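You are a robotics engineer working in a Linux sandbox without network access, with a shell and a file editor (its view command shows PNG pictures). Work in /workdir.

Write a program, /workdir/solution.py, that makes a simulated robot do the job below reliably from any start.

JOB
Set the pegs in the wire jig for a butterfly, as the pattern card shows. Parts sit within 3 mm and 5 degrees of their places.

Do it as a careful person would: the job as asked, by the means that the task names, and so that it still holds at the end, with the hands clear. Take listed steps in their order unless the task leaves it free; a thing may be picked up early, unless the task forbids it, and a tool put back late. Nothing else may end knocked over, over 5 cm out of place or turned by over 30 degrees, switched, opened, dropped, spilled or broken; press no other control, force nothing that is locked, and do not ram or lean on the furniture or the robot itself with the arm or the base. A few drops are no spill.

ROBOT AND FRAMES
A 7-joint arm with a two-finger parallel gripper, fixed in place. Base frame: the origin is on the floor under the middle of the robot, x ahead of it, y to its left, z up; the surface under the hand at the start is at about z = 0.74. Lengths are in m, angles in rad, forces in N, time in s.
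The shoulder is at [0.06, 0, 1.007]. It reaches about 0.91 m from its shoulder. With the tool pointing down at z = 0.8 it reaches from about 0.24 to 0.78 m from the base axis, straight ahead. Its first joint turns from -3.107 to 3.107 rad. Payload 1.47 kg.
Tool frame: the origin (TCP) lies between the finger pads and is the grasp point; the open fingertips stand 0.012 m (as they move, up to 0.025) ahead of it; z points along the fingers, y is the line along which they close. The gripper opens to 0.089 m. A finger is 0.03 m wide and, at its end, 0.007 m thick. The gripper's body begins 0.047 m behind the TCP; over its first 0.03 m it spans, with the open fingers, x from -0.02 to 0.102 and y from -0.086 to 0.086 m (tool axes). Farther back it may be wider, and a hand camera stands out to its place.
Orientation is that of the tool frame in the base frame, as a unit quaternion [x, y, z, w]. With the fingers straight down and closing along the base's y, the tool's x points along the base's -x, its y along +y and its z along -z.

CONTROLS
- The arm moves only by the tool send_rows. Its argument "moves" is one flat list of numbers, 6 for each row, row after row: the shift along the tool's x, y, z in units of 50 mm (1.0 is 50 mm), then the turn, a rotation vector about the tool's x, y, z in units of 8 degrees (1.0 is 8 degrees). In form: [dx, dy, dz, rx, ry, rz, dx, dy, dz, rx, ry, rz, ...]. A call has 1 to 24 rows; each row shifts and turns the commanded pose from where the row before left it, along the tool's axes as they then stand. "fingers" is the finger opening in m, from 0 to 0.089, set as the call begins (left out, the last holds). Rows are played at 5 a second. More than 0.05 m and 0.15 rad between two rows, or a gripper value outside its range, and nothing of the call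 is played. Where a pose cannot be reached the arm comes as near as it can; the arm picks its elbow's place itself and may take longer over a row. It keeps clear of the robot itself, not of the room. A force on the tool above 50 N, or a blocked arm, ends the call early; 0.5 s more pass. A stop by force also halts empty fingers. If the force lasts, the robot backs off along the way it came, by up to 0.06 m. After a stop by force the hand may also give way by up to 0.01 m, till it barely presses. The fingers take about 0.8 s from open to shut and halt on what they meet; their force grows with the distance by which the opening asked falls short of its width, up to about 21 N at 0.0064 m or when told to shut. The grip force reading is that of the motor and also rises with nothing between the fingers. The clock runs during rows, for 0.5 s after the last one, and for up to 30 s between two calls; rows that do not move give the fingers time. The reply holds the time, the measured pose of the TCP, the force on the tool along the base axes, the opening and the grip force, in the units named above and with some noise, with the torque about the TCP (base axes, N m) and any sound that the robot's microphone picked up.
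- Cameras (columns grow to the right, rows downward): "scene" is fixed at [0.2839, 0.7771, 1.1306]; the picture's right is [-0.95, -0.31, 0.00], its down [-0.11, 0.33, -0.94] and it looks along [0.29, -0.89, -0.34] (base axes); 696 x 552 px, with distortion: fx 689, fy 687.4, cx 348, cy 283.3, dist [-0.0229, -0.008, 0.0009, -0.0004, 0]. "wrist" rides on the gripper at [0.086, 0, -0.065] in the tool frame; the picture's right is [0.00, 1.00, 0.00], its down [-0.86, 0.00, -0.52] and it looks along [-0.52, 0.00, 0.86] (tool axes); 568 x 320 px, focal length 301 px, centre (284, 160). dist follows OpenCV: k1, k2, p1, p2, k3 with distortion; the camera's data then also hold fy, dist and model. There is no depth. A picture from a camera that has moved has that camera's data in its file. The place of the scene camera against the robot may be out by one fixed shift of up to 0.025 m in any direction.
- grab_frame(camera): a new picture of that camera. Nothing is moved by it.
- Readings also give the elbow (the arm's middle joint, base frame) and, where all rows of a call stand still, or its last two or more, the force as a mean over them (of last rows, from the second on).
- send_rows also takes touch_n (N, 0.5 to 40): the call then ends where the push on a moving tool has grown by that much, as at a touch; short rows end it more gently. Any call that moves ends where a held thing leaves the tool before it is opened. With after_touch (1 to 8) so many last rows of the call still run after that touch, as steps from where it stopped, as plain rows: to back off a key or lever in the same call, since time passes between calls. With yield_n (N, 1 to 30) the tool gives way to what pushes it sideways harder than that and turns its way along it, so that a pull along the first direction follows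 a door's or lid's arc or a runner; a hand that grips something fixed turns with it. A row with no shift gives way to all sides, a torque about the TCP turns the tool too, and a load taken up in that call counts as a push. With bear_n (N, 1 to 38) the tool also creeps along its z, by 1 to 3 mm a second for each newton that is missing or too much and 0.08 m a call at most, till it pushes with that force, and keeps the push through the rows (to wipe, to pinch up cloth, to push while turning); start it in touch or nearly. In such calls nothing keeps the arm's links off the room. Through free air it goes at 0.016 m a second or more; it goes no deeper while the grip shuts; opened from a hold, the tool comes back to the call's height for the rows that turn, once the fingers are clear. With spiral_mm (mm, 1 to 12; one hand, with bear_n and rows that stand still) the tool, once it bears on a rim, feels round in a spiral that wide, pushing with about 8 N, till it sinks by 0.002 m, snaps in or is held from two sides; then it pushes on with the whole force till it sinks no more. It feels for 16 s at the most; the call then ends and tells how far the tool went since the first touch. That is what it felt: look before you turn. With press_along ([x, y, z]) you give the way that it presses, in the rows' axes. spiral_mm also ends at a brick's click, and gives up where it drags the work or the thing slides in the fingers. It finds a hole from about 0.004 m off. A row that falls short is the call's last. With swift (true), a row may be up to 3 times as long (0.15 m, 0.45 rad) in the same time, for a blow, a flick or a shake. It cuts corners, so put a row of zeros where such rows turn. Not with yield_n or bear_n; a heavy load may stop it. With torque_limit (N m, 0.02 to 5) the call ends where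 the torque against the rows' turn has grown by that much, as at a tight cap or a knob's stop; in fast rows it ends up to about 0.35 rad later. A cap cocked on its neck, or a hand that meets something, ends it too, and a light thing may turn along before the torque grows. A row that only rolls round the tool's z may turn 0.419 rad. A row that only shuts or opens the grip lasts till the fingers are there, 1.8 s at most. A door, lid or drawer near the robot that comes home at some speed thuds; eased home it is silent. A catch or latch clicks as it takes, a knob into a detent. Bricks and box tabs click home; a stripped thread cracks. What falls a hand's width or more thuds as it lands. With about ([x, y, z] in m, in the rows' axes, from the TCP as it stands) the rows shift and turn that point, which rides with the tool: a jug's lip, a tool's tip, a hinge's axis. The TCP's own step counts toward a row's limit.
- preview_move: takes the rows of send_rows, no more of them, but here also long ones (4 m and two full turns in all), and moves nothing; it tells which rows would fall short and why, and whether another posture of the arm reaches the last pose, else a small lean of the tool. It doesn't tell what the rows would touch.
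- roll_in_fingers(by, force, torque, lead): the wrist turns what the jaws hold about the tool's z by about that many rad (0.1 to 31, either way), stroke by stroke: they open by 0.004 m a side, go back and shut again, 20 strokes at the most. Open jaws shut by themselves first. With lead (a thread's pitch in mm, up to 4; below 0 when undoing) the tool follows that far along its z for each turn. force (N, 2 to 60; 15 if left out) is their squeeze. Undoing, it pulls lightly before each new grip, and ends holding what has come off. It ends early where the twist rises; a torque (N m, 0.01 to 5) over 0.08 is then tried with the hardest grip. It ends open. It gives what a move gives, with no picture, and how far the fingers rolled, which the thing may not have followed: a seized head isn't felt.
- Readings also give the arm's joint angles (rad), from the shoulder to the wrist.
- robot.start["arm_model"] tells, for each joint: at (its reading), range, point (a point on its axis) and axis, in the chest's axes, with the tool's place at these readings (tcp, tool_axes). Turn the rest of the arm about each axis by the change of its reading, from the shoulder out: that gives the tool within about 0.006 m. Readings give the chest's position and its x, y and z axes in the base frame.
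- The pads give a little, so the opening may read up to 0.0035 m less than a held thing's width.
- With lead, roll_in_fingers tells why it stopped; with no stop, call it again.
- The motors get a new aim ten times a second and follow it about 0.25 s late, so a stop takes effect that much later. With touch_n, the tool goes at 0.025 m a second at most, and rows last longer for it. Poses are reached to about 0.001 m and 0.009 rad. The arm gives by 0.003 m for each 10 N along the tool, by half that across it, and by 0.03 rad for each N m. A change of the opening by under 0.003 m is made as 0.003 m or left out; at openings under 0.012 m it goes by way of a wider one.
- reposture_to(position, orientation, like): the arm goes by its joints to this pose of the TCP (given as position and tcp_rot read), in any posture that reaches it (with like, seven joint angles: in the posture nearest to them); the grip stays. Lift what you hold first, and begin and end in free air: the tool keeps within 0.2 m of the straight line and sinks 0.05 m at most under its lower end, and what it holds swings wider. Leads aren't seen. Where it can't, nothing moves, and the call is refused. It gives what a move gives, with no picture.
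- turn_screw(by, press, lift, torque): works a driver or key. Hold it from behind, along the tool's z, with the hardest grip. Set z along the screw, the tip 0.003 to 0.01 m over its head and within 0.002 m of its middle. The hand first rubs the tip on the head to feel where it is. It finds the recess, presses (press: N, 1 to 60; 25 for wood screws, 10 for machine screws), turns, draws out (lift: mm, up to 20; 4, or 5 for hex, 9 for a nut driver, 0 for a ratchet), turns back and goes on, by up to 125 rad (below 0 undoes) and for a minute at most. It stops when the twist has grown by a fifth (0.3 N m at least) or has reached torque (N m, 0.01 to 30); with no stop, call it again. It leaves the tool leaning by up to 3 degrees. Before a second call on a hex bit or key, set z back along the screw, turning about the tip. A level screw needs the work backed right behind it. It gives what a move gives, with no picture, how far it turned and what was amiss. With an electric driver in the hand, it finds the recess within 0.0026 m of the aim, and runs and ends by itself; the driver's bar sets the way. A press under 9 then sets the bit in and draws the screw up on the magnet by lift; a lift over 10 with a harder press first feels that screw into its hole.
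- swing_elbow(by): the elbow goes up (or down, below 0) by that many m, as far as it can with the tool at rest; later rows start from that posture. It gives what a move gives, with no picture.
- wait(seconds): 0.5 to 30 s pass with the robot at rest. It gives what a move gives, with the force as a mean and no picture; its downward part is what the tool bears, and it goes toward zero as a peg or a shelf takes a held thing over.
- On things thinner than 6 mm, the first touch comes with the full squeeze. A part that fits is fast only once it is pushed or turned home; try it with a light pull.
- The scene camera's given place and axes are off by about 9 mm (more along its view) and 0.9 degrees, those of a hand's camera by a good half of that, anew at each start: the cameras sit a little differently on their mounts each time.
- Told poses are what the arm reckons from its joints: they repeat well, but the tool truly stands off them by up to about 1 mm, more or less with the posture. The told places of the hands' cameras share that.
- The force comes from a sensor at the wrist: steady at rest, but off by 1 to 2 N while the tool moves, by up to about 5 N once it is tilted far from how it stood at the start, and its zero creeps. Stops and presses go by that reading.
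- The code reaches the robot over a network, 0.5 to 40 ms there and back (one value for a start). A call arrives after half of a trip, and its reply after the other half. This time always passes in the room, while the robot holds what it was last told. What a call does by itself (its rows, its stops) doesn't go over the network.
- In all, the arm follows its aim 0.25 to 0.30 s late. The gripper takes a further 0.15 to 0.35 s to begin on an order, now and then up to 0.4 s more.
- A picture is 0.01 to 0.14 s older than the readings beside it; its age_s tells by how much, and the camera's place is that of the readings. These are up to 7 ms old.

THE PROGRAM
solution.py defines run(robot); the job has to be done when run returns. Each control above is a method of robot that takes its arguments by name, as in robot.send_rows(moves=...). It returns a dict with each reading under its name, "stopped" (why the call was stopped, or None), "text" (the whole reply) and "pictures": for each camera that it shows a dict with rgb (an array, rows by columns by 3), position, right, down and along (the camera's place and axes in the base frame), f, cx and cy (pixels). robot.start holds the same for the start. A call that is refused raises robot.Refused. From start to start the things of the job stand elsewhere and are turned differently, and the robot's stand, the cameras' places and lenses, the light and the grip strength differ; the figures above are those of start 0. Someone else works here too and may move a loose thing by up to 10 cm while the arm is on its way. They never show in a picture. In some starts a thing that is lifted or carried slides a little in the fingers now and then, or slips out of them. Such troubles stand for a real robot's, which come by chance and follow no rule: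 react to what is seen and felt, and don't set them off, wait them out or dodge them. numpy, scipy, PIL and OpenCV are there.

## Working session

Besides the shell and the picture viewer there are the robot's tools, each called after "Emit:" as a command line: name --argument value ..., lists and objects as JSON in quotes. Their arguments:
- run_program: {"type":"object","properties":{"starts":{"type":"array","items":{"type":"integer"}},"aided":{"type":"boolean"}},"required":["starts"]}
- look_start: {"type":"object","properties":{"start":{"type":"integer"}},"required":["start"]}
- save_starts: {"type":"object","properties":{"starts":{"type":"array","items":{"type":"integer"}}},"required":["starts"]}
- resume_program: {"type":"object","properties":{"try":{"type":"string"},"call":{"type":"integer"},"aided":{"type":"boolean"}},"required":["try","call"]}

Start 0 reads:
time: 0.0
position: [0.4633, 0.1102, 1.0103]
tcp_rot: [-0.001, 1.0, 0.0, 0.001]
wrist_force: [0.0, 0.0, 0.0]
wrist_torque: [0.0, 0.0, 0.0]
gripper_width: 0.0889
grip_force: 0.1
joint angles: [1.649, -0.597, -1.126, 2.094, -0.546, 1.365, -2.417]
elbow: [0.1188, -0.1421, 1.262]
chest position: [-0.0001, -0.0001, 1.0071]
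chest axes: [[1.0, 0.0004, 0.0], [-0.0004, 1.0, 0.0], [0.0, 0.0, 1.0]]
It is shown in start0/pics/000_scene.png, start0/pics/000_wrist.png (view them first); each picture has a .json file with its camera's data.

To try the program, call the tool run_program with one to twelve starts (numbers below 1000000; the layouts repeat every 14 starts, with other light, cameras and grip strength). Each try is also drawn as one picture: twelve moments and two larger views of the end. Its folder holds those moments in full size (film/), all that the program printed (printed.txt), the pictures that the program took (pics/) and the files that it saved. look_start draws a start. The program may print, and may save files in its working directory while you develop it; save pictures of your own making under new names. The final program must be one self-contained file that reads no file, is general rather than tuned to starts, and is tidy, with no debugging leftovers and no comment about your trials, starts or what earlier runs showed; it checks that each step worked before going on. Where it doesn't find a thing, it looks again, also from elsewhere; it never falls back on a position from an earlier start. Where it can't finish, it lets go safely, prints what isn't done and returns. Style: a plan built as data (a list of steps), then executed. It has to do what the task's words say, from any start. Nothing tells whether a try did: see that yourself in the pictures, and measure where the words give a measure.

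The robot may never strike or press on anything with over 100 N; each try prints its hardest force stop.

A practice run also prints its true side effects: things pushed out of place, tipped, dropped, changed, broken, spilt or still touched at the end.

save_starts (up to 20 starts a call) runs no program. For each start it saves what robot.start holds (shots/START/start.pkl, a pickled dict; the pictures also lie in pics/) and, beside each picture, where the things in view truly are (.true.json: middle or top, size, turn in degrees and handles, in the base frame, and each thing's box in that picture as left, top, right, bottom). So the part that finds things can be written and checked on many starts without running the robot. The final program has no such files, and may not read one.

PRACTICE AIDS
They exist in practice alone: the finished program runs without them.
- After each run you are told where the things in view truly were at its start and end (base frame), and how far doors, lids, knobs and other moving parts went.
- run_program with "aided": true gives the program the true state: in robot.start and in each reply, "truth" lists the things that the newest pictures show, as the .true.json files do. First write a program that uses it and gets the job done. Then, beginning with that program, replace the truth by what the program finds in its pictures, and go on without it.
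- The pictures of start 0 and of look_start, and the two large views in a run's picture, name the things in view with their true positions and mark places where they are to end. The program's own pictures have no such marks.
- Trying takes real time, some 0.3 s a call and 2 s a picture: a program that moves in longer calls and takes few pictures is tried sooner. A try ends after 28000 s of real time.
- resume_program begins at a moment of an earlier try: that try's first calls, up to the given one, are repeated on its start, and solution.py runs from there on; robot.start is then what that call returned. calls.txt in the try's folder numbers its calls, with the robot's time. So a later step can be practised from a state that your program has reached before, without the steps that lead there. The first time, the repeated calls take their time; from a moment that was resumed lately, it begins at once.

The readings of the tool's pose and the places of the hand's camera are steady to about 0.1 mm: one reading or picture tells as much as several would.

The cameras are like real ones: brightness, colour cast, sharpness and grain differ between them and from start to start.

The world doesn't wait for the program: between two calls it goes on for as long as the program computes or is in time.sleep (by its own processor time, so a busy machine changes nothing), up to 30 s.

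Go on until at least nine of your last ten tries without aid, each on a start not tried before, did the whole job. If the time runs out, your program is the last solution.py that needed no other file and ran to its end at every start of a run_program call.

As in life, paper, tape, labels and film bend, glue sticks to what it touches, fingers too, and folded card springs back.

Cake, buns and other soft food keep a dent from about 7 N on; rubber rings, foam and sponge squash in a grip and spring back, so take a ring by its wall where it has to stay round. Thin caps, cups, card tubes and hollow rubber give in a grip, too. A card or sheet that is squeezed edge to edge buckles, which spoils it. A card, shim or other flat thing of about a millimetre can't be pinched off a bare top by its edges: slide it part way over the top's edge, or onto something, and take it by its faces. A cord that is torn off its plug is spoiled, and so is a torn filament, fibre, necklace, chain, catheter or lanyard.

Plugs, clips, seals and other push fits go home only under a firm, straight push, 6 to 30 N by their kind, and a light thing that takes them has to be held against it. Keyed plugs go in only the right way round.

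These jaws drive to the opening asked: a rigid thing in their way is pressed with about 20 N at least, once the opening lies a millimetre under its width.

```bash
cd /workdir; ls -laR . | head -50; cat start0/pics/*.json
```

```text
.:
total 16
drwxr-xr-x  4 agent agent 4096 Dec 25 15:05 .
drwxr-xr-x 22 root  root  4096 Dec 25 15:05 ..
drwxr-xr-x  2 agent agent 4096 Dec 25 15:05 pics
drwxr-xr-x  3 agent agent 4096 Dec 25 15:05 start0

./pics:
total 8
drwxr-xr-x 2 agent agent 4096 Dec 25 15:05 .
drwxr-xr-x 4 agent agent 4096 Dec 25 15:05 ..

./start0:
total 12
drwxr-xr-x 3 agent agent 4096 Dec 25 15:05 .
drwxr-xr-x 4 agent agent 4096 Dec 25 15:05 ..
drwxr-xr-x 2 agent agent 4096 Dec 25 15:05 pics

./start0/pics:
total 840
drwxr-xr-x 2 agent agent   4096 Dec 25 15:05 .
drwxr-xr-x 3 agent agent   4096 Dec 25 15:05 ..
-rw-r--r-- 1 agent agent    277 Jan  1  1970 000_scene.json
-rw-r--r-- 1 agent agent 565572 Jan  1  1970 000_scene.png
-rw-r--r-- 1 agent agent    193 Jan  1  1970 000_wrist.json
-rw-r--r-- 1 agent agent 270953 Jan  1  1970 000_wrist.png
{"position": [0.2839, 0.7771, 1.1306], "right": [-0.9503, -0.3114, 0.0], "down": [-0.107, 0.3263, -0.9392], "along": [0.2925, -0.8925, -0.3434], "f": 689.0, "cx": 348.0, "cy": 283.3, "fy": 687.4, "dist": [-0.0229, -0.008, 0.0009, -0.0004, 0], "model": "radial", "age_s": 0.078}{"position": [0.3777, 0.11, 1.0745], "right": [-0.0013, 1.0, 0.0003], "down": [0.8549, 0.0009, 0.5188], "along": [0.5188, 0.0009, -0.8549], "f": 300.8, "cx": 284.0, "cy": 160.0, "age_s": 0.021}
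```

View /workdir/start0/pics/000_scene.png

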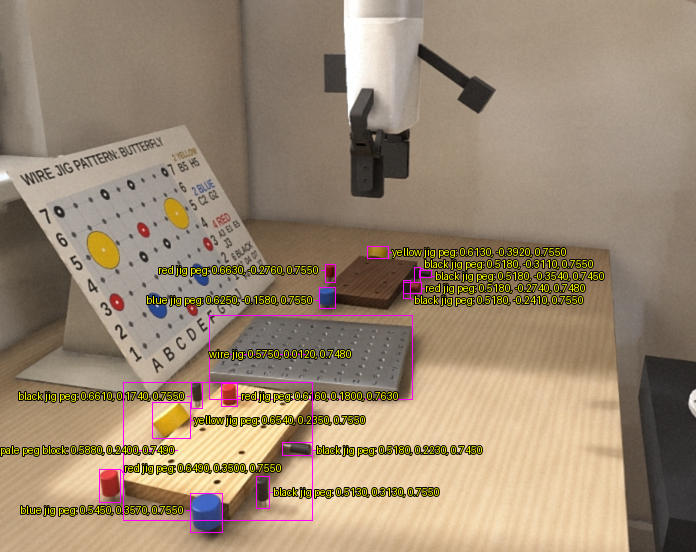

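View /workdir/start0/pics/000_wrist.png

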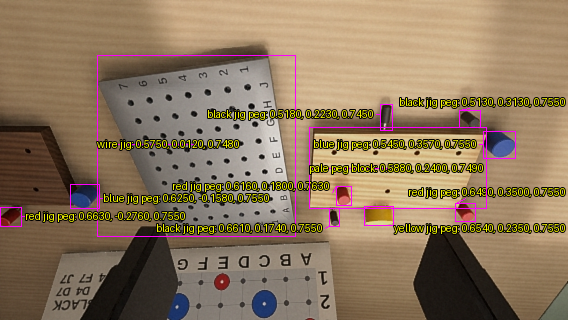

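Emit:
save_starts --starts '[0,1,2,3,4,5,6,7,8,9,10,11,12,13]'

```text
shots/0: start.pkl, pics/000_scene.true.json, pics/000_wrist.true.json
shots/1: start.pkl, pics/000_scene.true.json, pics/000_wrist.true.json
shots/2: start.pkl, pics/000_scene.true.json, pics/000_wrist.true.json
shots/3: start.pkl, pics/000_scene.true.json, pics/000_wrist.true.json
shots/4: start.pkl, pics/000_scene.true.json, pics/000_wrist.true.json
shots/5: start.pkl, pics/000_scene.true.json, pics/000_wrist.true.json
shots/6: start.pkl, pics/000_scene.true.json, pics/000_wrist.true.json
shots/7: start.pkl, pics/000_scene.true.json, pics/000_wrist.true.json
shots/8: start.pkl, pics/000_scene.true.json, pics/000_wrist.true.json
shots/9: start.pkl, pics/000_scene.true.json, pics/000_wrist.true.json
shots/10: start.pkl, pics/000_scene.true.json, pics/000_wrist.true.json
shots/11: start.pkl, pics/000_scene.true.json, pics/000_wrist.true.json
shots/12: start.pkl, pics/000_scene.true.json, pics/000_wrist.true.json
shots/13: start.pkl, pics/000_scene.true.json, pics/000_wrist.true.json
```

Emit:
look_start --start 1

```text
time: 0.0
position: [0.4097, 0.141, 1.0227]
tcp_rot: [0.0, 1.0, 0.0, 0.0]
wrist_force: [0.0, 0.0, 0.0]
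wrist_torque: [0.0, 0.0, 0.0]
gripper_width: 0.089
grip_force: 0.1
joint angles: [1.26, -0.48, -0.726, 2.211, -0.323, 1.316, -2.464]
elbow: [0.062, -0.1069, 1.2849]
chest position: [-0.0002, -0.0, 1.0071]
chest axes: [[1.0, 0.0004, 0.0], [-0.0004, 1.0, 0.0], [0.0, 0.0, 1.0]]
pictures: runs/002_start1/pics/000_scene.png, runs/002_start1/pics/000_wrist.png
```

```bash
cd /workdir; ls shots/0 shots/0/pics; cat shots/0/pics/000_scene.true.json; echo; cat shots/0/pics/000_wrist.true.json; python3 -c "
import pickle
d=pickle.load(open('shots/0/start.pkl','rb'))
for k,v in d.items():
    if k=='pictures':
        for c,p in v.items():
            print(c,{a:(b if a!='rgb' else b.shape) for a,b in p.items()})
    else: print(k,v)
"; nproc; free -g; python3 -V; pip list 2>/dev/null
```

```text
shots/0:
pics
start.pkl

shots/0/pics:
000_scene.json
000_scene.png
000_scene.true.json
000_wrist.json
000_wrist.png
000_wrist.true.json
{"time_s": 0.0, "things": [{"name": "wire jig", "centre": [0.575, 0.012, 0.748], "size": [0.23, 0.186, 0.016], "yaw": -172.0, "tilt": 0, "foot_top_z": [0.74, 0.756], "box": [209, 315, 412, 399]}, {"name": "yellow jig peg", "centre": [0.654, 0.235, 0.755], "size": [0.036, 0.036, 0.03], "yaw": -58.0, "tilt": 39, "foot_top_z": [0.728, 0.783], "box": [152, 402, 190, 438]}, {"name": "yellow jig peg", "centre": [0.613, -0.392, 0.755], "size": [0.036, 0.036, 0.03], "yaw": 173.0, "tilt": 37, "foot_top_z": [0.73, 0.779], "box": [367, 246, 388, 258]}, {"name": "blue jig peg", "centre": [0.625, -0.158, 0.755], "size": [0.025, 0.025, 0.03], "yaw": -51.0, "tilt": 0, "foot_top_z": [0.74, 0.77], "box": [319, 287, 335, 308]}, {"name": "blue jig peg", "centre": [0.545, 0.357, 0.755], "size": [0.025, 0.025, 0.03], "yaw": -50.0, "tilt": 0, "foot_top_z": [0.74, 0.77], "box":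 [190, 493, 222, 532]}, {"name": "red jig peg", "centre": [0.649, 0.35, 0.755], "size": [0.016, 0.016, 0.03], "yaw": 117.0, "tilt": 0, "foot_top_z": [0.74, 0.77], "box": [99, 469, 120, 502]}, {"name": "red jig peg", "centre": [0.663, -0.276, 0.755], "size": [0.016, 0.016, 0.03], "yaw": 52.0, "tilt": 0, "foot_top_z": [0.74, 0.77], "box": [325, 264, 335, 282]}, {"name": "red jig peg", "centre": [0.616, 0.18, 0.763], "size": [0.016, 0.016, 0.03], "yaw": -90.0, "tilt": 0, "foot_top_z": [0.748, 0.778], "box": [221, 383, 237, 406]}, {"name": "red jig peg", "centre": [0.518, -0.274, 0.748], "size": [0.016, 0.016, 0.03], "yaw": 87.0, "tilt": 90, "foot_top_z": [0.738, 0.757], "box": [403, 282, 421, 293]}, {"name": "black jig peg", "centre": [0.513, 0.313, 0.755], "size": [0.011, 0.011, 0.03], "yaw": 140.0, "tilt": 0, "foot_top_z": [0.74, 0.77], "box": [256, 476, 269, 508]}, {"name": "black jig peg", "centre": [0.518, -0.241, 0.755], "size": [0.011, 0.011, 0.03], "yaw": -126.0, "tilt": 0, "foot_top_z": [0.74, 0.77], "box": [403, 280, 410, 298]}, {"name": "black jig peg", "centre": [0.518, 0.223, 0.745], "size": [0.011, 0.011, 0.03], "yaw": 93.0, "tilt": 90, "foot_top_z": [0.738, 0.753], "box": [282, 442, 312, 455]}, {"name": "black jig peg", "centre": [0.518, -0.354, 0.745], "size": [0.011, 0.011, 0.03], "yaw": 89.0, "tilt": 90, "foot_top_z": [0.739, 0.752], "box": [419, 270, 431, 277]}, {"name": "black jig peg", "centre": [0.661, 0.174, 0.755], "size": [0.011, 0.011, 0.03], "yaw": 23.0, "tilt": 0, "foot_top_z": [0.74, 0.77], "box": [191, 382, 202, 408]}, {"name": "black jig peg", "centre": [0.518, -0.311, 0.755], "size": [0.011, 0.011, 0.03], "yaw": -21.0, "tilt": 0, "foot_top_z": [0.74, 0.77], "box": [414, 267, 420, 282]}, {"name": "pale peg block", "centre": [0.588, 0.24, 0.749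], "size": [0.2, 0.11, 0.018], "yaw": -90.0, "tilt": 0, "foot_top_z": [0.74, 0.758], "box": [123, 382, 312, 520]}]}
{"time_s": 0.0, "things": [{"name": "wire jig", "centre": [0.575, 0.012, 0.748], "size": [0.23, 0.186, 0.016], "yaw": -172.0, "tilt": 0, "foot_top_z": [0.74, 0.756], "box": [97, 55, 295, 236]}, {"name": "yellow jig peg", "centre": [0.654, 0.235, 0.755], "size": [0.036, 0.036, 0.03], "yaw": -58.0, "tilt": 39, "foot_top_z": [0.728, 0.783], "box": [364, 206, 393, 225]}, {"name": "yellow jig peg", "centre": [0.613, -0.392, 0.755], "size": [0.036, 0.036, 0.03], "yaw": 173.0, "tilt": 37, "foot_top_z": [0.73, 0.779]}, {"name": "blue jig peg", "centre": [0.625, -0.158, 0.755], "size": [0.025, 0.025, 0.03], "yaw": -51.0, "tilt": 0, "foot_top_z": [0.74, 0.77], "box": [70, 184, 99, 208]}, {"name": "blue jig peg", "centre": [0.545, 0.357, 0.755], "size": [0.025, 0.025, 0.03], "yaw": -50.0, "tilt": 0, "foot_top_z": [0.74, 0.77], "box": [483, 131, 515, 158]}, {"name": "red jig peg", "centre": [0.649, 0.35, 0.755], "size": [0.016, 0.016, 0.03], "yaw": 117.0, "tilt": 0, "foot_top_z": [0.74, 0.77], "box": [455, 203, 475, 221]}, {"name": "red jig peg", "centre": [0.663, -0.276, 0.755], "size": [0.016, 0.016, 0.03], "yaw": 52.0, "tilt": 0, "foot_top_z": [0.74, 0.77], "box": [0, 207, 21, 226]}, {"name": "red jig peg", "centre": [0.616, 0.18, 0.763], "size": [0.016, 0.016, 0.03], "yaw": -90.0, "tilt": 0, "foot_top_z": [0.748, 0.778], "box": [336, 186, 351, 205]}, {"name": "red jig peg", "centre": [0.518, -0.274, 0.748], "size": [0.016, 0.016, 0.03], "yaw": 87.0, "tilt": 90, "foot_top_z": [0.738, 0.757]}, {"name": "black jig peg", "centre": [0.513, 0.313, 0.755], "size": [0.011, 0.011, 0.03], "yaw": 140.0, "tilt": 0, "foot_top_z": [0.74, 0.77], "box": [459, 110, 480, 127]}, {"name":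 "black jig peg", "centre": [0.518, -0.241, 0.755], "size": [0.011, 0.011, 0.03], "yaw": -126.0, "tilt": 0, "foot_top_z": [0.74, 0.77]}, {"name": "black jig peg", "centre": [0.518, 0.223, 0.745], "size": [0.011, 0.011, 0.03], "yaw": 93.0, "tilt": 90, "foot_top_z": [0.738, 0.753], "box": [380, 104, 392, 130]}, {"name": "black jig peg", "centre": [0.518, -0.354, 0.745], "size": [0.011, 0.011, 0.03], "yaw": 89.0, "tilt": 90, "foot_top_z": [0.739, 0.752]}, {"name": "black jig peg", "centre": [0.661, 0.174, 0.755], "size": [0.011, 0.011, 0.03], "yaw": 23.0, "tilt": 0, "foot_top_z": [0.74, 0.77], "box": [329, 208, 339, 226]}, {"name": "black jig peg", "centre": [0.518, -0.311, 0.755], "size": [0.011, 0.011, 0.03], "yaw": -21.0, "tilt": 0, "foot_top_z": [0.74, 0.77]}, {"name": "pale peg block", "centre": [0.588, 0.24, 0.749], "size": [0.2, 0.11, 0.018], "yaw": -90.0, "tilt": 0, "foot_top_z": [0.74, 0.758], "box": [309, 127, 486, 208]}]}stopped None
text time: 0.0
position: [0.4633, 0.1102, 1.0103]
tcp_rot: [-0.001, 1.0, 0.0, 0.001]
wrist_force: [0.0, 0.0, 0.0]
wrist_torque: [0.0, 0.0, 0.0]
gripper_width: 0.0889
grip_force: 0.1
joint angles: [1.649, -0.597, -1.126, 2.094, -0.546, 1.365, -2.417]
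elbow: [0.1188, -0.1421, 1.262]
chest position: [-0.0001, -0.0001, 1.0071]
chest axes: [[1.0, 0.0004, 0.0], [-0.0004, 1.0, 0.0], [0.0, 0.0, 1.0]]
time 0.0
position [0.4633, 0.1102, 1.0103]
tcp_rot [-0.001, 1.0, 0.0, 0.001]
wrist_force [0.0, 0.0, 0.0]
wrist_torque [0.0, 0.0, 0.0]
gripper_width 0.0889
grip_force 0.1
joint angles [1.649, -0.597, -1.126, 2.094, -0.546, 1.365, -2.417]
elbow [0.1188, -0.1421, 1.262]
chest position [-0.0001, -0.0001, 1.0071]
chest axes [[1.0, 0.0004, 0.0], [-0.0004, 1.0, 0.0], [0.0, 0.0, 1.0]]
scene {'position': array([0.2839, 0.7771, 1.1306]), 'right': array([-0.9503, -0.3114,  0.    ]), 'down': array([-0.107 ,  0.3263, -0.9392]), 'along': array([ 0.2925, -0.8925, -0.3434]), 'f': 689.0, 'cx': 348.0, 'cy': 283.3, 'fy': 687.4, 'dist': array([-0.0229, -0.008 ,  0.0009, -0.0004,  0.    ]), 'model': 'radial', 'age_s': 0.078, 'rgb': (552, 696, 3)}
wrist {'position': array([0.3777, 0.11  , 1.0745]), 'right': array([-1.3e-03,  1.0e+00,  3.0e-04]), 'down': array([0.8549, 0.0009, 0.5188]), 'along': array([ 0.5188,  0.0009, -0.8549]), 'f': 300.8, 'cx': 284.0, 'cy': 160.0, 'age_s': 0.021, 'rgb': (320, 568, 3)}
arm_model {'at': [1.64951, -0.5976, -1.12539, 2.09509, -0.54594, 1.36467, -2.41693], 'range': [[-3.05433, 3.05433], [-2.02458, 2.05949], [-3.05433, 3.05433], [-0.05236, 3.15905], [-3.05433, 3.05433], [-1.65806, 3.10669], [-3.05433, 3.05433]], 'point': [[0.06, 0.0, 0.0], [0.06, 0.0, 0.0], [0.073, -0.1643, 0.2422], [0.1187, -0.142, 0.255], [0.4063, 0.0595, 0.25], [0.4063, 0.0595, 0.25], [0.4633, 0.1099, 0.153]], 'axis': [[0.0, 0.0, 1.0], [-0.9969, -0.0787, 0.0], [0.0443, -0.5609, 0.8267], [-0.4883, 0.7098, 0.5077], [0.7323, 0.6497, -0.204], [-0.6637, 0.748, -0.0007], [0.001, 0.0, -1.0]], 'slides': [False, False, False, False, False, False, False], 'tcp':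 [0.4634, 0.1099, 0.0032], 'tool_axes': [[-1.0, -0.0012, -0.001], [-0.0012, 1.0, 0.0], [0.001, 0.0, -1.0]]}
2
               total        used        free      shared  buff/cache   available
Mem:               3           0           3           0           0           3
Swap:              0           0           0
Python 3.13.15
```

View /workdir/runs/002_start1/pics/000_scene.png

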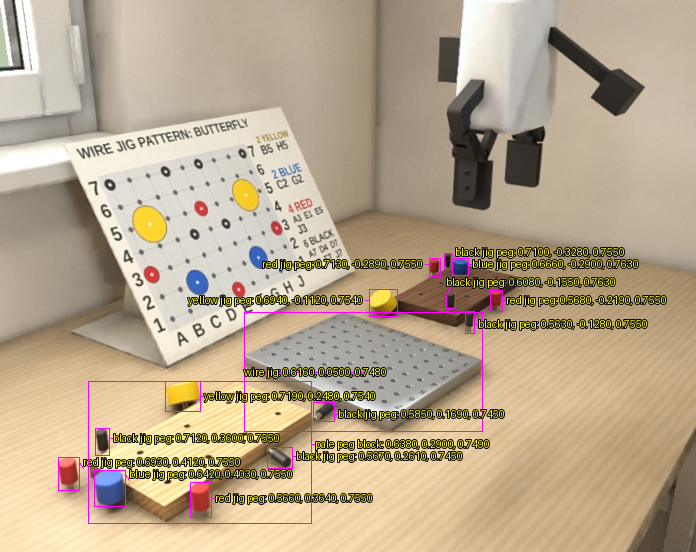

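View /workdir/runs/002_start1/pics/000_wrist.png

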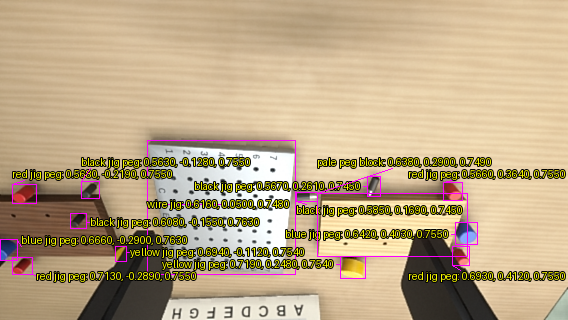

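```bash
cd /workdir; mkdir -p v; cat > mont.py <<'E'
import pickle,cv2,numpy as np,json
ims=[];ws=[]
for s in range(14):
    d=pickle.load(open(f'shots/{s}/start.pkl','rb'))
    im=d['pictures']['scene']['rgb'][:,:,::-1].copy(); cv2.putText(im,str(s),(10,40),0,1.3,(0,0,255),2); ims.append(im)
    im=d['pictures']['wrist']['rgb'][:,:,::-1].copy(); cv2.putText(im,str(s),(10,40),0,1.3,(0,0,255),2); ws.append(im)
    print(s,d['position'],d['pictures']['scene']['position'],d['pictures']['scene']['rgb'].shape,d['pictures']['wrist']['rgb'].shape,d['pictures']['wrist']['f'], d['pictures']['wrist'].get('dist'), d['chest position'])
def grid(l,c):
    while len(l)%c: l=l+[np.zeros_like(l[0])]
    return np.vstack([np.hstack(l[i:i+c]) for i in range(0,len(l),c)])
cv2.imwrite('v/s_a.png',grid(ims[:6],3));cv2.imwrite('v/s_b.png',grid(ims[6:14],3))
cv2.imwrite('v/w.png',grid(ws,3))
for s in range(14):
    t=json.load(open(f'shots/{s}/pics/000_scene.true.json'))['things']
    print('---',s)
    for o in t: print('  ',o['name'],o['centre'],o['yaw'],o['tilt'])
E
python3 mont.py
```

```text
0 [0.4633, 0.1102, 1.0103] [0.2839 0.7771 1.1306] (552, 696, 3) (320, 568, 3) 300.8 None [-0.0001, -0.0001, 1.0071]
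1 [0.4097, 0.141, 1.0227] [0.1438 0.7291 1.1629] (552, 696, 3) (320, 568, 3) 300.8 None [-0.0002, -0.0, 1.0071]
2 [0.4539, 0.0917, 1.0423] [0.1163 0.6475 1.0922] (552, 696, 3) (320, 568, 3) 300.8 None [0.0, -0.0, 1.0071]
3 [0.4653, -0.2617, 0.9853] [0.229  1.1149 1.2898] (552, 696, 3) (320, 568, 3) 300.8 None [-0.0001, 0.0001, 1.0071]
4 [0.3414, -0.2438, 1.0027] [0.2259 0.8229 1.1496] (552, 696, 3) (320, 568, 3) 300.8 None [-0.0001, 0.0001, 1.0069]
5 [0.453, -0.0951, 1.0295] [0.4454 0.8278 1.2081] (552, 696, 3) (320, 568, 3) 300.8 None [0.0, 0.0001, 1.0071]
6 [0.441, 0.2893, 0.99] [-0.1669  0.8707  1.2493] (552, 696, 3) (320, 568, 3) 300.8 None [-0.0001, -0.0001, 1.0071]
7 [0.4557, -0.228, 1.0539] [0.2866 0.7276 1.2199] (552, 696, 3) (320, 568, 3) 300.8 None [-0.0001, 0.0002, 1.0072]
8 [0.384, -0.0041, 1.0906] [0.108  0.6734 1.2087] (552, 696, 3) (320, 568, 3) 300.8 None [0.0001, -0.0, 1.007]
9 [0.5017, 0.0144, 0.9813] [0.1066 0.7061 1.0776] (552, 696, 3) (320, 568, 3) 300.8 None [0.0, 0.0, 1.007]
10 [0.3243, 0.244, 0.9887] [0.0825 0.7771 1.2279] (552, 696, 3) (320, 568, 3) 300.8 None [-0.0, -0.0001, 1.0073]
11 [0.4053, -0.2233, 1.0318] [-0.1046  1.1146  1.1215] (552, 696, 3) (320, 568, 3) 300.8 None [0.0001, -0.0001, 1.0069]
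12 [0.3414, 0.2642, 0.9895] [-0.3312  0.8177  1.3257] (552, 696, 3) (320, 568, 3) 300.8 None [0.0001, -0.0001, 1.0071]
13 [0.4288, -0.1755, 1.0689] [0.1858 0.6961 1.0975] (552, 696, 3) (320, 568, 3) 300.8 None [-0.0, -0.0001, 1.007]
--- 0
   wire jig [0.575, 0.012, 0.748] -172.0 0
   yellow jig peg [0.654, 0.235, 0.755] -58.0 39
   yellow jig peg [0.613, -0.392, 0.755] 173.0 37
   blue jig peg [0.625, -0.158, 0.755] -51.0 0
   blue jig peg [0.545, 0.357, 0.755] -50.0 0
   red jig peg [0.649, 0.35, 0.755] 117.0 0
   red jig peg [0.663, -0.276, 0.755] 52.0 0
   red jig peg [0.616, 0.18, 0.763] -90.0 0
   red jig peg [0.518, -0.274, 0.748] 87.0 90
   black jig peg [0.513, 0.313, 0.755] 140.0 0
   black jig peg [0.518, -0.241, 0.755] -126.0 0
   black jig peg [0.518, 0.223, 0.745] 93.0 90
   black jig peg [0.518, -0.354, 0.745] 89.0 90
   black jig peg [0.661, 0.174, 0.755] 23.0 0
   black jig peg [0.518, -0.311, 0.755] -21.0 0
   pale peg block [0.588, 0.24, 0.749] -90.0 0
--- 1
   wire jig [0.616, 0.05, 0.748] -4.0 0
   yellow jig peg [0.719, 0.248, 0.754] -16.0 33
   yellow jig peg [0.694, -0.112, 0.754] 102.0 33
   blue jig peg [0.666, -0.29, 0.763] -90.0 0
   blue jig peg [0.642, 0.403, 0.755] 12.0 0
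   red jig peg [0.693, 0.412, 0.755] 108.0 0
   red jig peg [0.713, -0.289, 0.755] -153.0 0
   red jig peg [0.566, 0.364, 0.755] 20.0 0
   red jig peg [0.568, -0.219, 0.755] -55.0 0
   black jig peg [0.567, 0.261, 0.745] -102.0 90
   black jig peg [0.608, -0.155, 0.763] -90.0 0
   black jig peg [0.585, 0.169, 0.745] -176.0 90
   black jig peg [0.71, -0.328, 0.755] 55.0 0
   black jig peg [0.712, 0.36, 0.755] -25.0 0
   black jig peg [0.563, -0.128, 0.755] -131.0 0
   pale peg block [0.638, 0.29, 0.749] -90.0 0
--- 2
   wire jig [0.708, 0.03, 0.748] -90.0 0
   yellow jig peg [0.612, 0.312, 0.755] -160.0 0
   yellow jig peg [0.615, -0.275, 0.754] -129.0 33
   blue jig peg [0.615, -0.174, 0.755] 86.0 0
   blue jig peg [0.617, 0.364, 0.755] -81.0 0
   red jig peg [0.636, 0.168, 0.755] 14.0 0
   red jig peg [0.62, -0.34, 0.755] -122.0 0
   red jig peg [0.774, 0.248, 0.748] -88.0 90
   red jig peg [0.762, -0.235, 0.755] -108.0 0
   black jig peg [0.62, 0.222, 0.755] 102.0 0
   black jig peg [0.656, -0.347, 0.755] 128.0 0
   black jig peg [0.675, 0.178, 0.755] 44.0 0
   black jig peg [0.759, -0.143, 0.755] -121.0 0
   black jig peg [0.624, 0.266, 0.755] -146.0 0
   black jig peg [0.647, -0.111, 0.755] 57.0 0
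   pale peg block [0.696, 0.3, 0.749] -89.0 0
--- 3
   wire jig [0.608, 0.03, 0.748] -90.0 0
   yellow jig peg [0.522, 0.27, 0.755] 99.0 40
   yellow jig peg [0.673, -0.17, 0.755] -122.0 38
   blue jig peg [0.512, -0.249, 0.755] -169.0 0
   blue jig peg [0.641, 0.175, 0.755] -167.0 0
   red jig peg [0.558, 0.365, 0.763] -90.0 0
   red jig peg [0.671, -0.245, 0.748] 76.0 90
   red jig peg [0.521, 0.214, 0.755] 88.0 0
   red jig peg [0.628, -0.243, 0.763] -95.0 0
   black jig peg [0.664, 0.302, 0.755] 41.0 0
   black jig peg [0.512, -0.16, 0.755] -67.0 0
   black jig peg [0.678, 0.227, 0.745] -88.0 90
   black jig peg [0.665, -0.297, 0.745] -89.0 90
   black jig peg [0.513, 0.331, 0.755] 79.0 0
   black jig peg [0.534, -0.12, 0.755] -81.0 0
   dark peg block [0.6, -0.24, 0.749] -95.0 0
--- 4
   wire jig [0.608, 0.03, 0.748] -90.0 0
   yellow jig peg [0.616, 0.29, 0.763] -90.0 0
   yellow jig peg [0.663, -0.128, 0.755] 103.0 0
   blue jig peg [0.664, -0.23, 0.755] -178.0 0
   blue jig peg [0.581, 0.411, 0.755] -78.0 0
   red jig peg [0.656, 0.199, 0.755] -6.0 0
   red jig peg [0.518, -0.317, 0.755] 119.0 0
   red jig peg [0.658, 0.336, 0.748] -84.0 90
   red jig peg [0.66, -0.349, 0.755] -70.0 0
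   black jig peg [0.539, 0.404, 0.755] 72.0 0
   black jig peg [0.516, -0.134, 0.745] -101.0 90
   black jig peg [0.569, 0.171, 0.755] -87.0 0
   black jig peg [0.516, -0.203, 0.755] 51.0 0
   black jig peg [0.523, 0.226, 0.755] 165.0 0
   black jig peg [0.512, -0.261, 0.755] -178.0 0
   dark peg block [0.588, -0.23, 0.749] -90.0 0
--- 5
   wire jig [0.558, 0.04, 0.748] 180.0 0
   yellow jig peg [0.603, 0.178, 0.755] -130.0 39
   yellow jig peg [0.658, -0.159, 0.754] 154.0 33
   blue jig peg [0.694, -0.292, 0.755] -10.0 180
   blue jig peg [0.604, 0.419, 0.752] 5.0 90
   red jig peg [0.503, 0.326, 0.748] -98.0 90
   red jig peg [0.568, -0.348, 0.755] -161.0 0
   red jig peg [0.513, 0.199, 0.748] -89.0 90
   red jig peg [0.513, -0.165, 0.755] 108.0 0
   black jig peg [0.664, 0.322, 0.755] 56.0 0
   black jig peg [0.568, -0.119, 0.755] 101.0 0
   black jig peg [0.665, 0.278, 0.755] -135.0 0
   black jig peg [0.518, -0.223, 0.745] 88.0 90
   black jig peg [0.515, 0.269, 0.755] 97.0 0
   black jig peg [0.614, -0.109, 0.755] 173.0 0
   dark peg block [0.588, -0.23, 0.749] -90.0 0
--- 6
   wire jig [0.658, -0.02, 0.748] -90.0 0
   yellow jig peg [0.666, 0.24, 0.763] -90.0 0
   yellow jig peg [0.567, -0.389, 0.755] -169.0 0
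   blue jig peg [0.566, -0.283, 0.755] -36.0 0
   blue jig peg [0.712, 0.2, 0.755] -73.0 0
   red jig peg [0.638, 0.125, 0.748] 173.0 90
   red jig peg [0.693, -0.158, 0.755] 30.0 0
   red jig peg [0.713, 0.29, 0.755] 44.0 0
   red jig peg [0.567, -0.228, 0.748] 92.0 90
   black jig peg [0.565, 0.227, 0.755] 166.0 0
   black jig peg [0.708, -0.229, 0.745] -87.0 90
   black jig peg [0.69, 0.355, 0.745] -2.0 90
   black jig peg [0.568, -0.324, 0.755] 75.0 0
   black jig peg [0.714, 0.337, 0.755] 167.0 0
   black jig peg [0.578, -0.162, 0.755] -84.0 0
   pale peg block [0.638, 0.24, 0.749] -90.0 0
--- 7
   wire jig [0.658, -0.02, 0.748] -90.0 0
   yellow jig peg [0.666, 0.24, 0.763] -90.0 0
   yellow jig peg [0.707, -0.178, 0.754] 83.0 34
   blue jig peg [0.666, -0.34, 0.763] -90.0 0
   blue jig peg [0.758, 0.32, 0.755] -5.0 180
   red jig peg [0.608, 0.315, 0.763] -90.0 0
   red jig peg [0.711, -0.401, 0.755] -99.0 0
   red jig peg [0.562, 0.215, 0.755] -70.0 0
   red jig peg [0.715, -0.311, 0.755] 171.0 0
   black jig peg [0.605, 0.36, 0.745] 172.0 90
   black jig peg [0.564, -0.284, 0.755] 13.0 0
   black jig peg [0.576, 0.337, 0.755] -5.0 0
   black jig peg [0.563, -0.235, 0.755] 141.0 0
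   black jig peg [0.709, 0.269, 0.755] -4.0 0
   black jig peg [0.712, -0.254, 0.755] -170.0 0
   dark peg block [0.638, -0.28, 0.749] -90.0 0
--- 8
   wire jig [0.708, 0.03, 0.748] -90.0 0
   yellow jig peg [0.668, 0.177, 0.755] -151.0 37
   yellow jig peg [0.617, -0.352, 0.755] 112.0 0
   blue jig peg [0.613, -0.169, 0.755] -28.0 0
   blue jig peg [0.713, 0.44, 0.755] 124.0 180
   red jig peg [0.761, 0.176, 0.755] -32.0 0
   red jig peg [0.612, -0.265, 0.755] 107.0 0
   red jig peg [0.616, 0.224, 0.755] -92.0 0
   red jig peg [0.618, -0.297, 0.755] 89.0 0
   black jig peg [0.614, 0.406, 0.755] 152.0 0
   black jig peg [0.746, -0.35, 0.755] 32.0 0
   black jig peg [0.726, 0.18, 0.755] 173.0 0
   black jig peg [0.664, -0.351, 0.755] -103.0 0
   black jig peg [0.764, 0.22, 0.755] -17.0 0
   black jig peg [0.724, -0.111, 0.755] 86.0 0
--- 9
   wire jig [0.658, -0.02, 0.748] -90.0 0
   yellow jig peg [0.652, 0.118, 0.754] -20.0 33
   yellow jig peg [0.705, -0.23, 0.755] -138.0 39
   blue jig peg [0.714, -0.305, 0.752] -65.0 44
   blue jig peg [0.709, 0.353, 0.755] -146.0 0
   red jig peg [0.608, 0.315, 0.763] -90.0 0
   red jig peg [0.562, -0.226, 0.755] 99.0 0
   red jig peg [0.714, 0.133, 0.755] -157.0 0
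   red jig peg [0.612, -0.392, 0.755] -123.0 0
   black jig peg [0.565, 0.337, 0.755] -41.0 0
   black jig peg [0.71, -0.374, 0.755] -24.0 0
   black jig peg [0.562, 0.143, 0.755] -116.0 0
   black jig peg [0.696, -0.162, 0.755] 146.0 0
   black jig peg [0.563, 0.26, 0.755] -7.0 0
   black jig peg [0.66, -0.159, 0.755] -74.0 0
   pale peg block [0.638, 0.24, 0.749] -90.0 0
--- 10
   wire jig [0.608, 0.13, 0.748] -90.0 0
   yellow jig peg [0.616, 0.39, 0.763] -90.0 0
   yellow jig peg [0.512, -0.169, 0.754] 17.0 33
   blue jig peg [0.661, -0.018, 0.755] 112.0 0
   blue jig peg [0.597, 0.508, 0.755] -10.0 0
   red jig peg [0.513, 0.373, 0.755] 3.0 0
   red jig peg [0.664, -0.133, 0.755] 6.0 0
   red jig peg [0.512, 0.441, 0.755] -65.0 0
   red jig peg [0.574, -0.003, 0.748] 123.0 90
   black jig peg [0.639, 0.271, 0.755] -43.0 0
   black jig peg [0.512, -0.227, 0.755] 23.0 0
   black jig peg [0.511, 0.501, 0.755] 111.0 0
   black jig peg [0.662, -0.243, 0.755] -109.0 0
   black jig peg [0.637, 0.509, 0.755] -19.0 0
   black jig peg [0.526, -0.033, 0.755] -41.0 0
   pale peg block [0.588, 0.39, 0.749] -90.0 0
--- 11
   wire jig [0.597, 0.157, 0.748] -8.0 0
   yellow jig peg [0.704, 0.349, 0.755] 40.0 40
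   yellow jig peg [0.587, -0.242, 0.755] -104.0 37
   blue jig peg [0.713, -0.124, 0.755] 162.0 0
   blue jig peg [0.528, 0.297, 0.755] 4.0 180
   red jig peg [0.628, 0.511, 0.748] 179.0 90
   red jig peg [0.564, -0.134, 0.755] -178.0 0
   red jig peg [0.662, 0.51, 0.755] 72.0 0
   red jig peg [0.666, -0.13, 0.763] -90.0 0
   black jig peg [0.562, 0.471, 0.755] -87.0 0
   black jig peg [0.582, -0.012, 0.755] -66.0 0
   black jig peg [0.567, 0.41, 0.755] 12.0 0
   black jig peg [0.715, -0.026, 0.745] 107.0 90
   black jig peg [0.564, 0.377, 0.755] -100.0 0
   black jig peg [0.568, -0.058, 0.745] -89.0 90
   dark peg block [0.638, -0.13, 0.749] -90.0 0
--- 12
   wire jig [0.658, 0.08, 0.748] -90.0 0
   yellow jig peg [0.666, 0.34, 0.763] -90.0 0
   yellow jig peg [0.544, -0.149, 0.758] -85.0 90
   blue jig peg [0.666, -0.24, 0.763] -90.0 0
   blue jig peg [0.686, 0.497, 0.755] 51.0 180
   red jig peg [0.562, 0.351, 0.755] 139.0 0
   red jig peg [0.714, -0.279, 0.755] -128.0 0
   red jig peg [0.694, 0.221, 0.755] 76.0 0
   red jig peg [0.572, -0.264, 0.755] 1.0 0
   black jig peg [0.568, 0.279, 0.755] -159.0 0
   black jig peg [0.563, -0.074, 0.755] -151.0 0
   black jig peg [0.61, 0.455, 0.755] -153.0 0
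   black jig peg [0.57, -0.227, 0.755] 33.0 0
   black jig peg [0.653, 0.223, 0.755] 176.0 0
   black jig peg [0.639, -0.304, 0.745] -2.0 90
   pale peg block [0.638, 0.34, 0.749] -90.0 0
--- 13
   wire jig [0.708, -0.02, 0.748] -90.0 0
   yellow jig peg [0.748, 0.361, 0.755] -92.0 0
   yellow jig peg [0.716, -0.22, 0.763] -90.0 0
   blue jig peg [0.6, -0.315, 0.752] 92.0 90
   blue jig peg [0.764, 0.233, 0.755] -113.0 0
   red jig peg [0.614, 0.282, 0.755] -177.0 0
   red jig peg [0.661, -0.169, 0.755] -8.0 0
   red jig peg [0.695, 0.126, 0.755] -121.0 0
   red jig peg [0.716, -0.28, 0.763] -90.0 0
   black jig peg [0.657, 0.128, 0.755] 168.0 0
   black jig peg [0.616, -0.235, 0.755] -64.0 0
   black jig peg [0.612, 0.124, 0.755] -172.0 0
   black jig peg [0.666, -0.4, 0.755] 4.0 0
   black jig peg [0.678, 0.357, 0.755] 1.0 0
   black jig peg [0.701, -0.158, 0.755] 84.0 0
   dark peg block [0.688, -0.28, 0.749] -90.0 0
```

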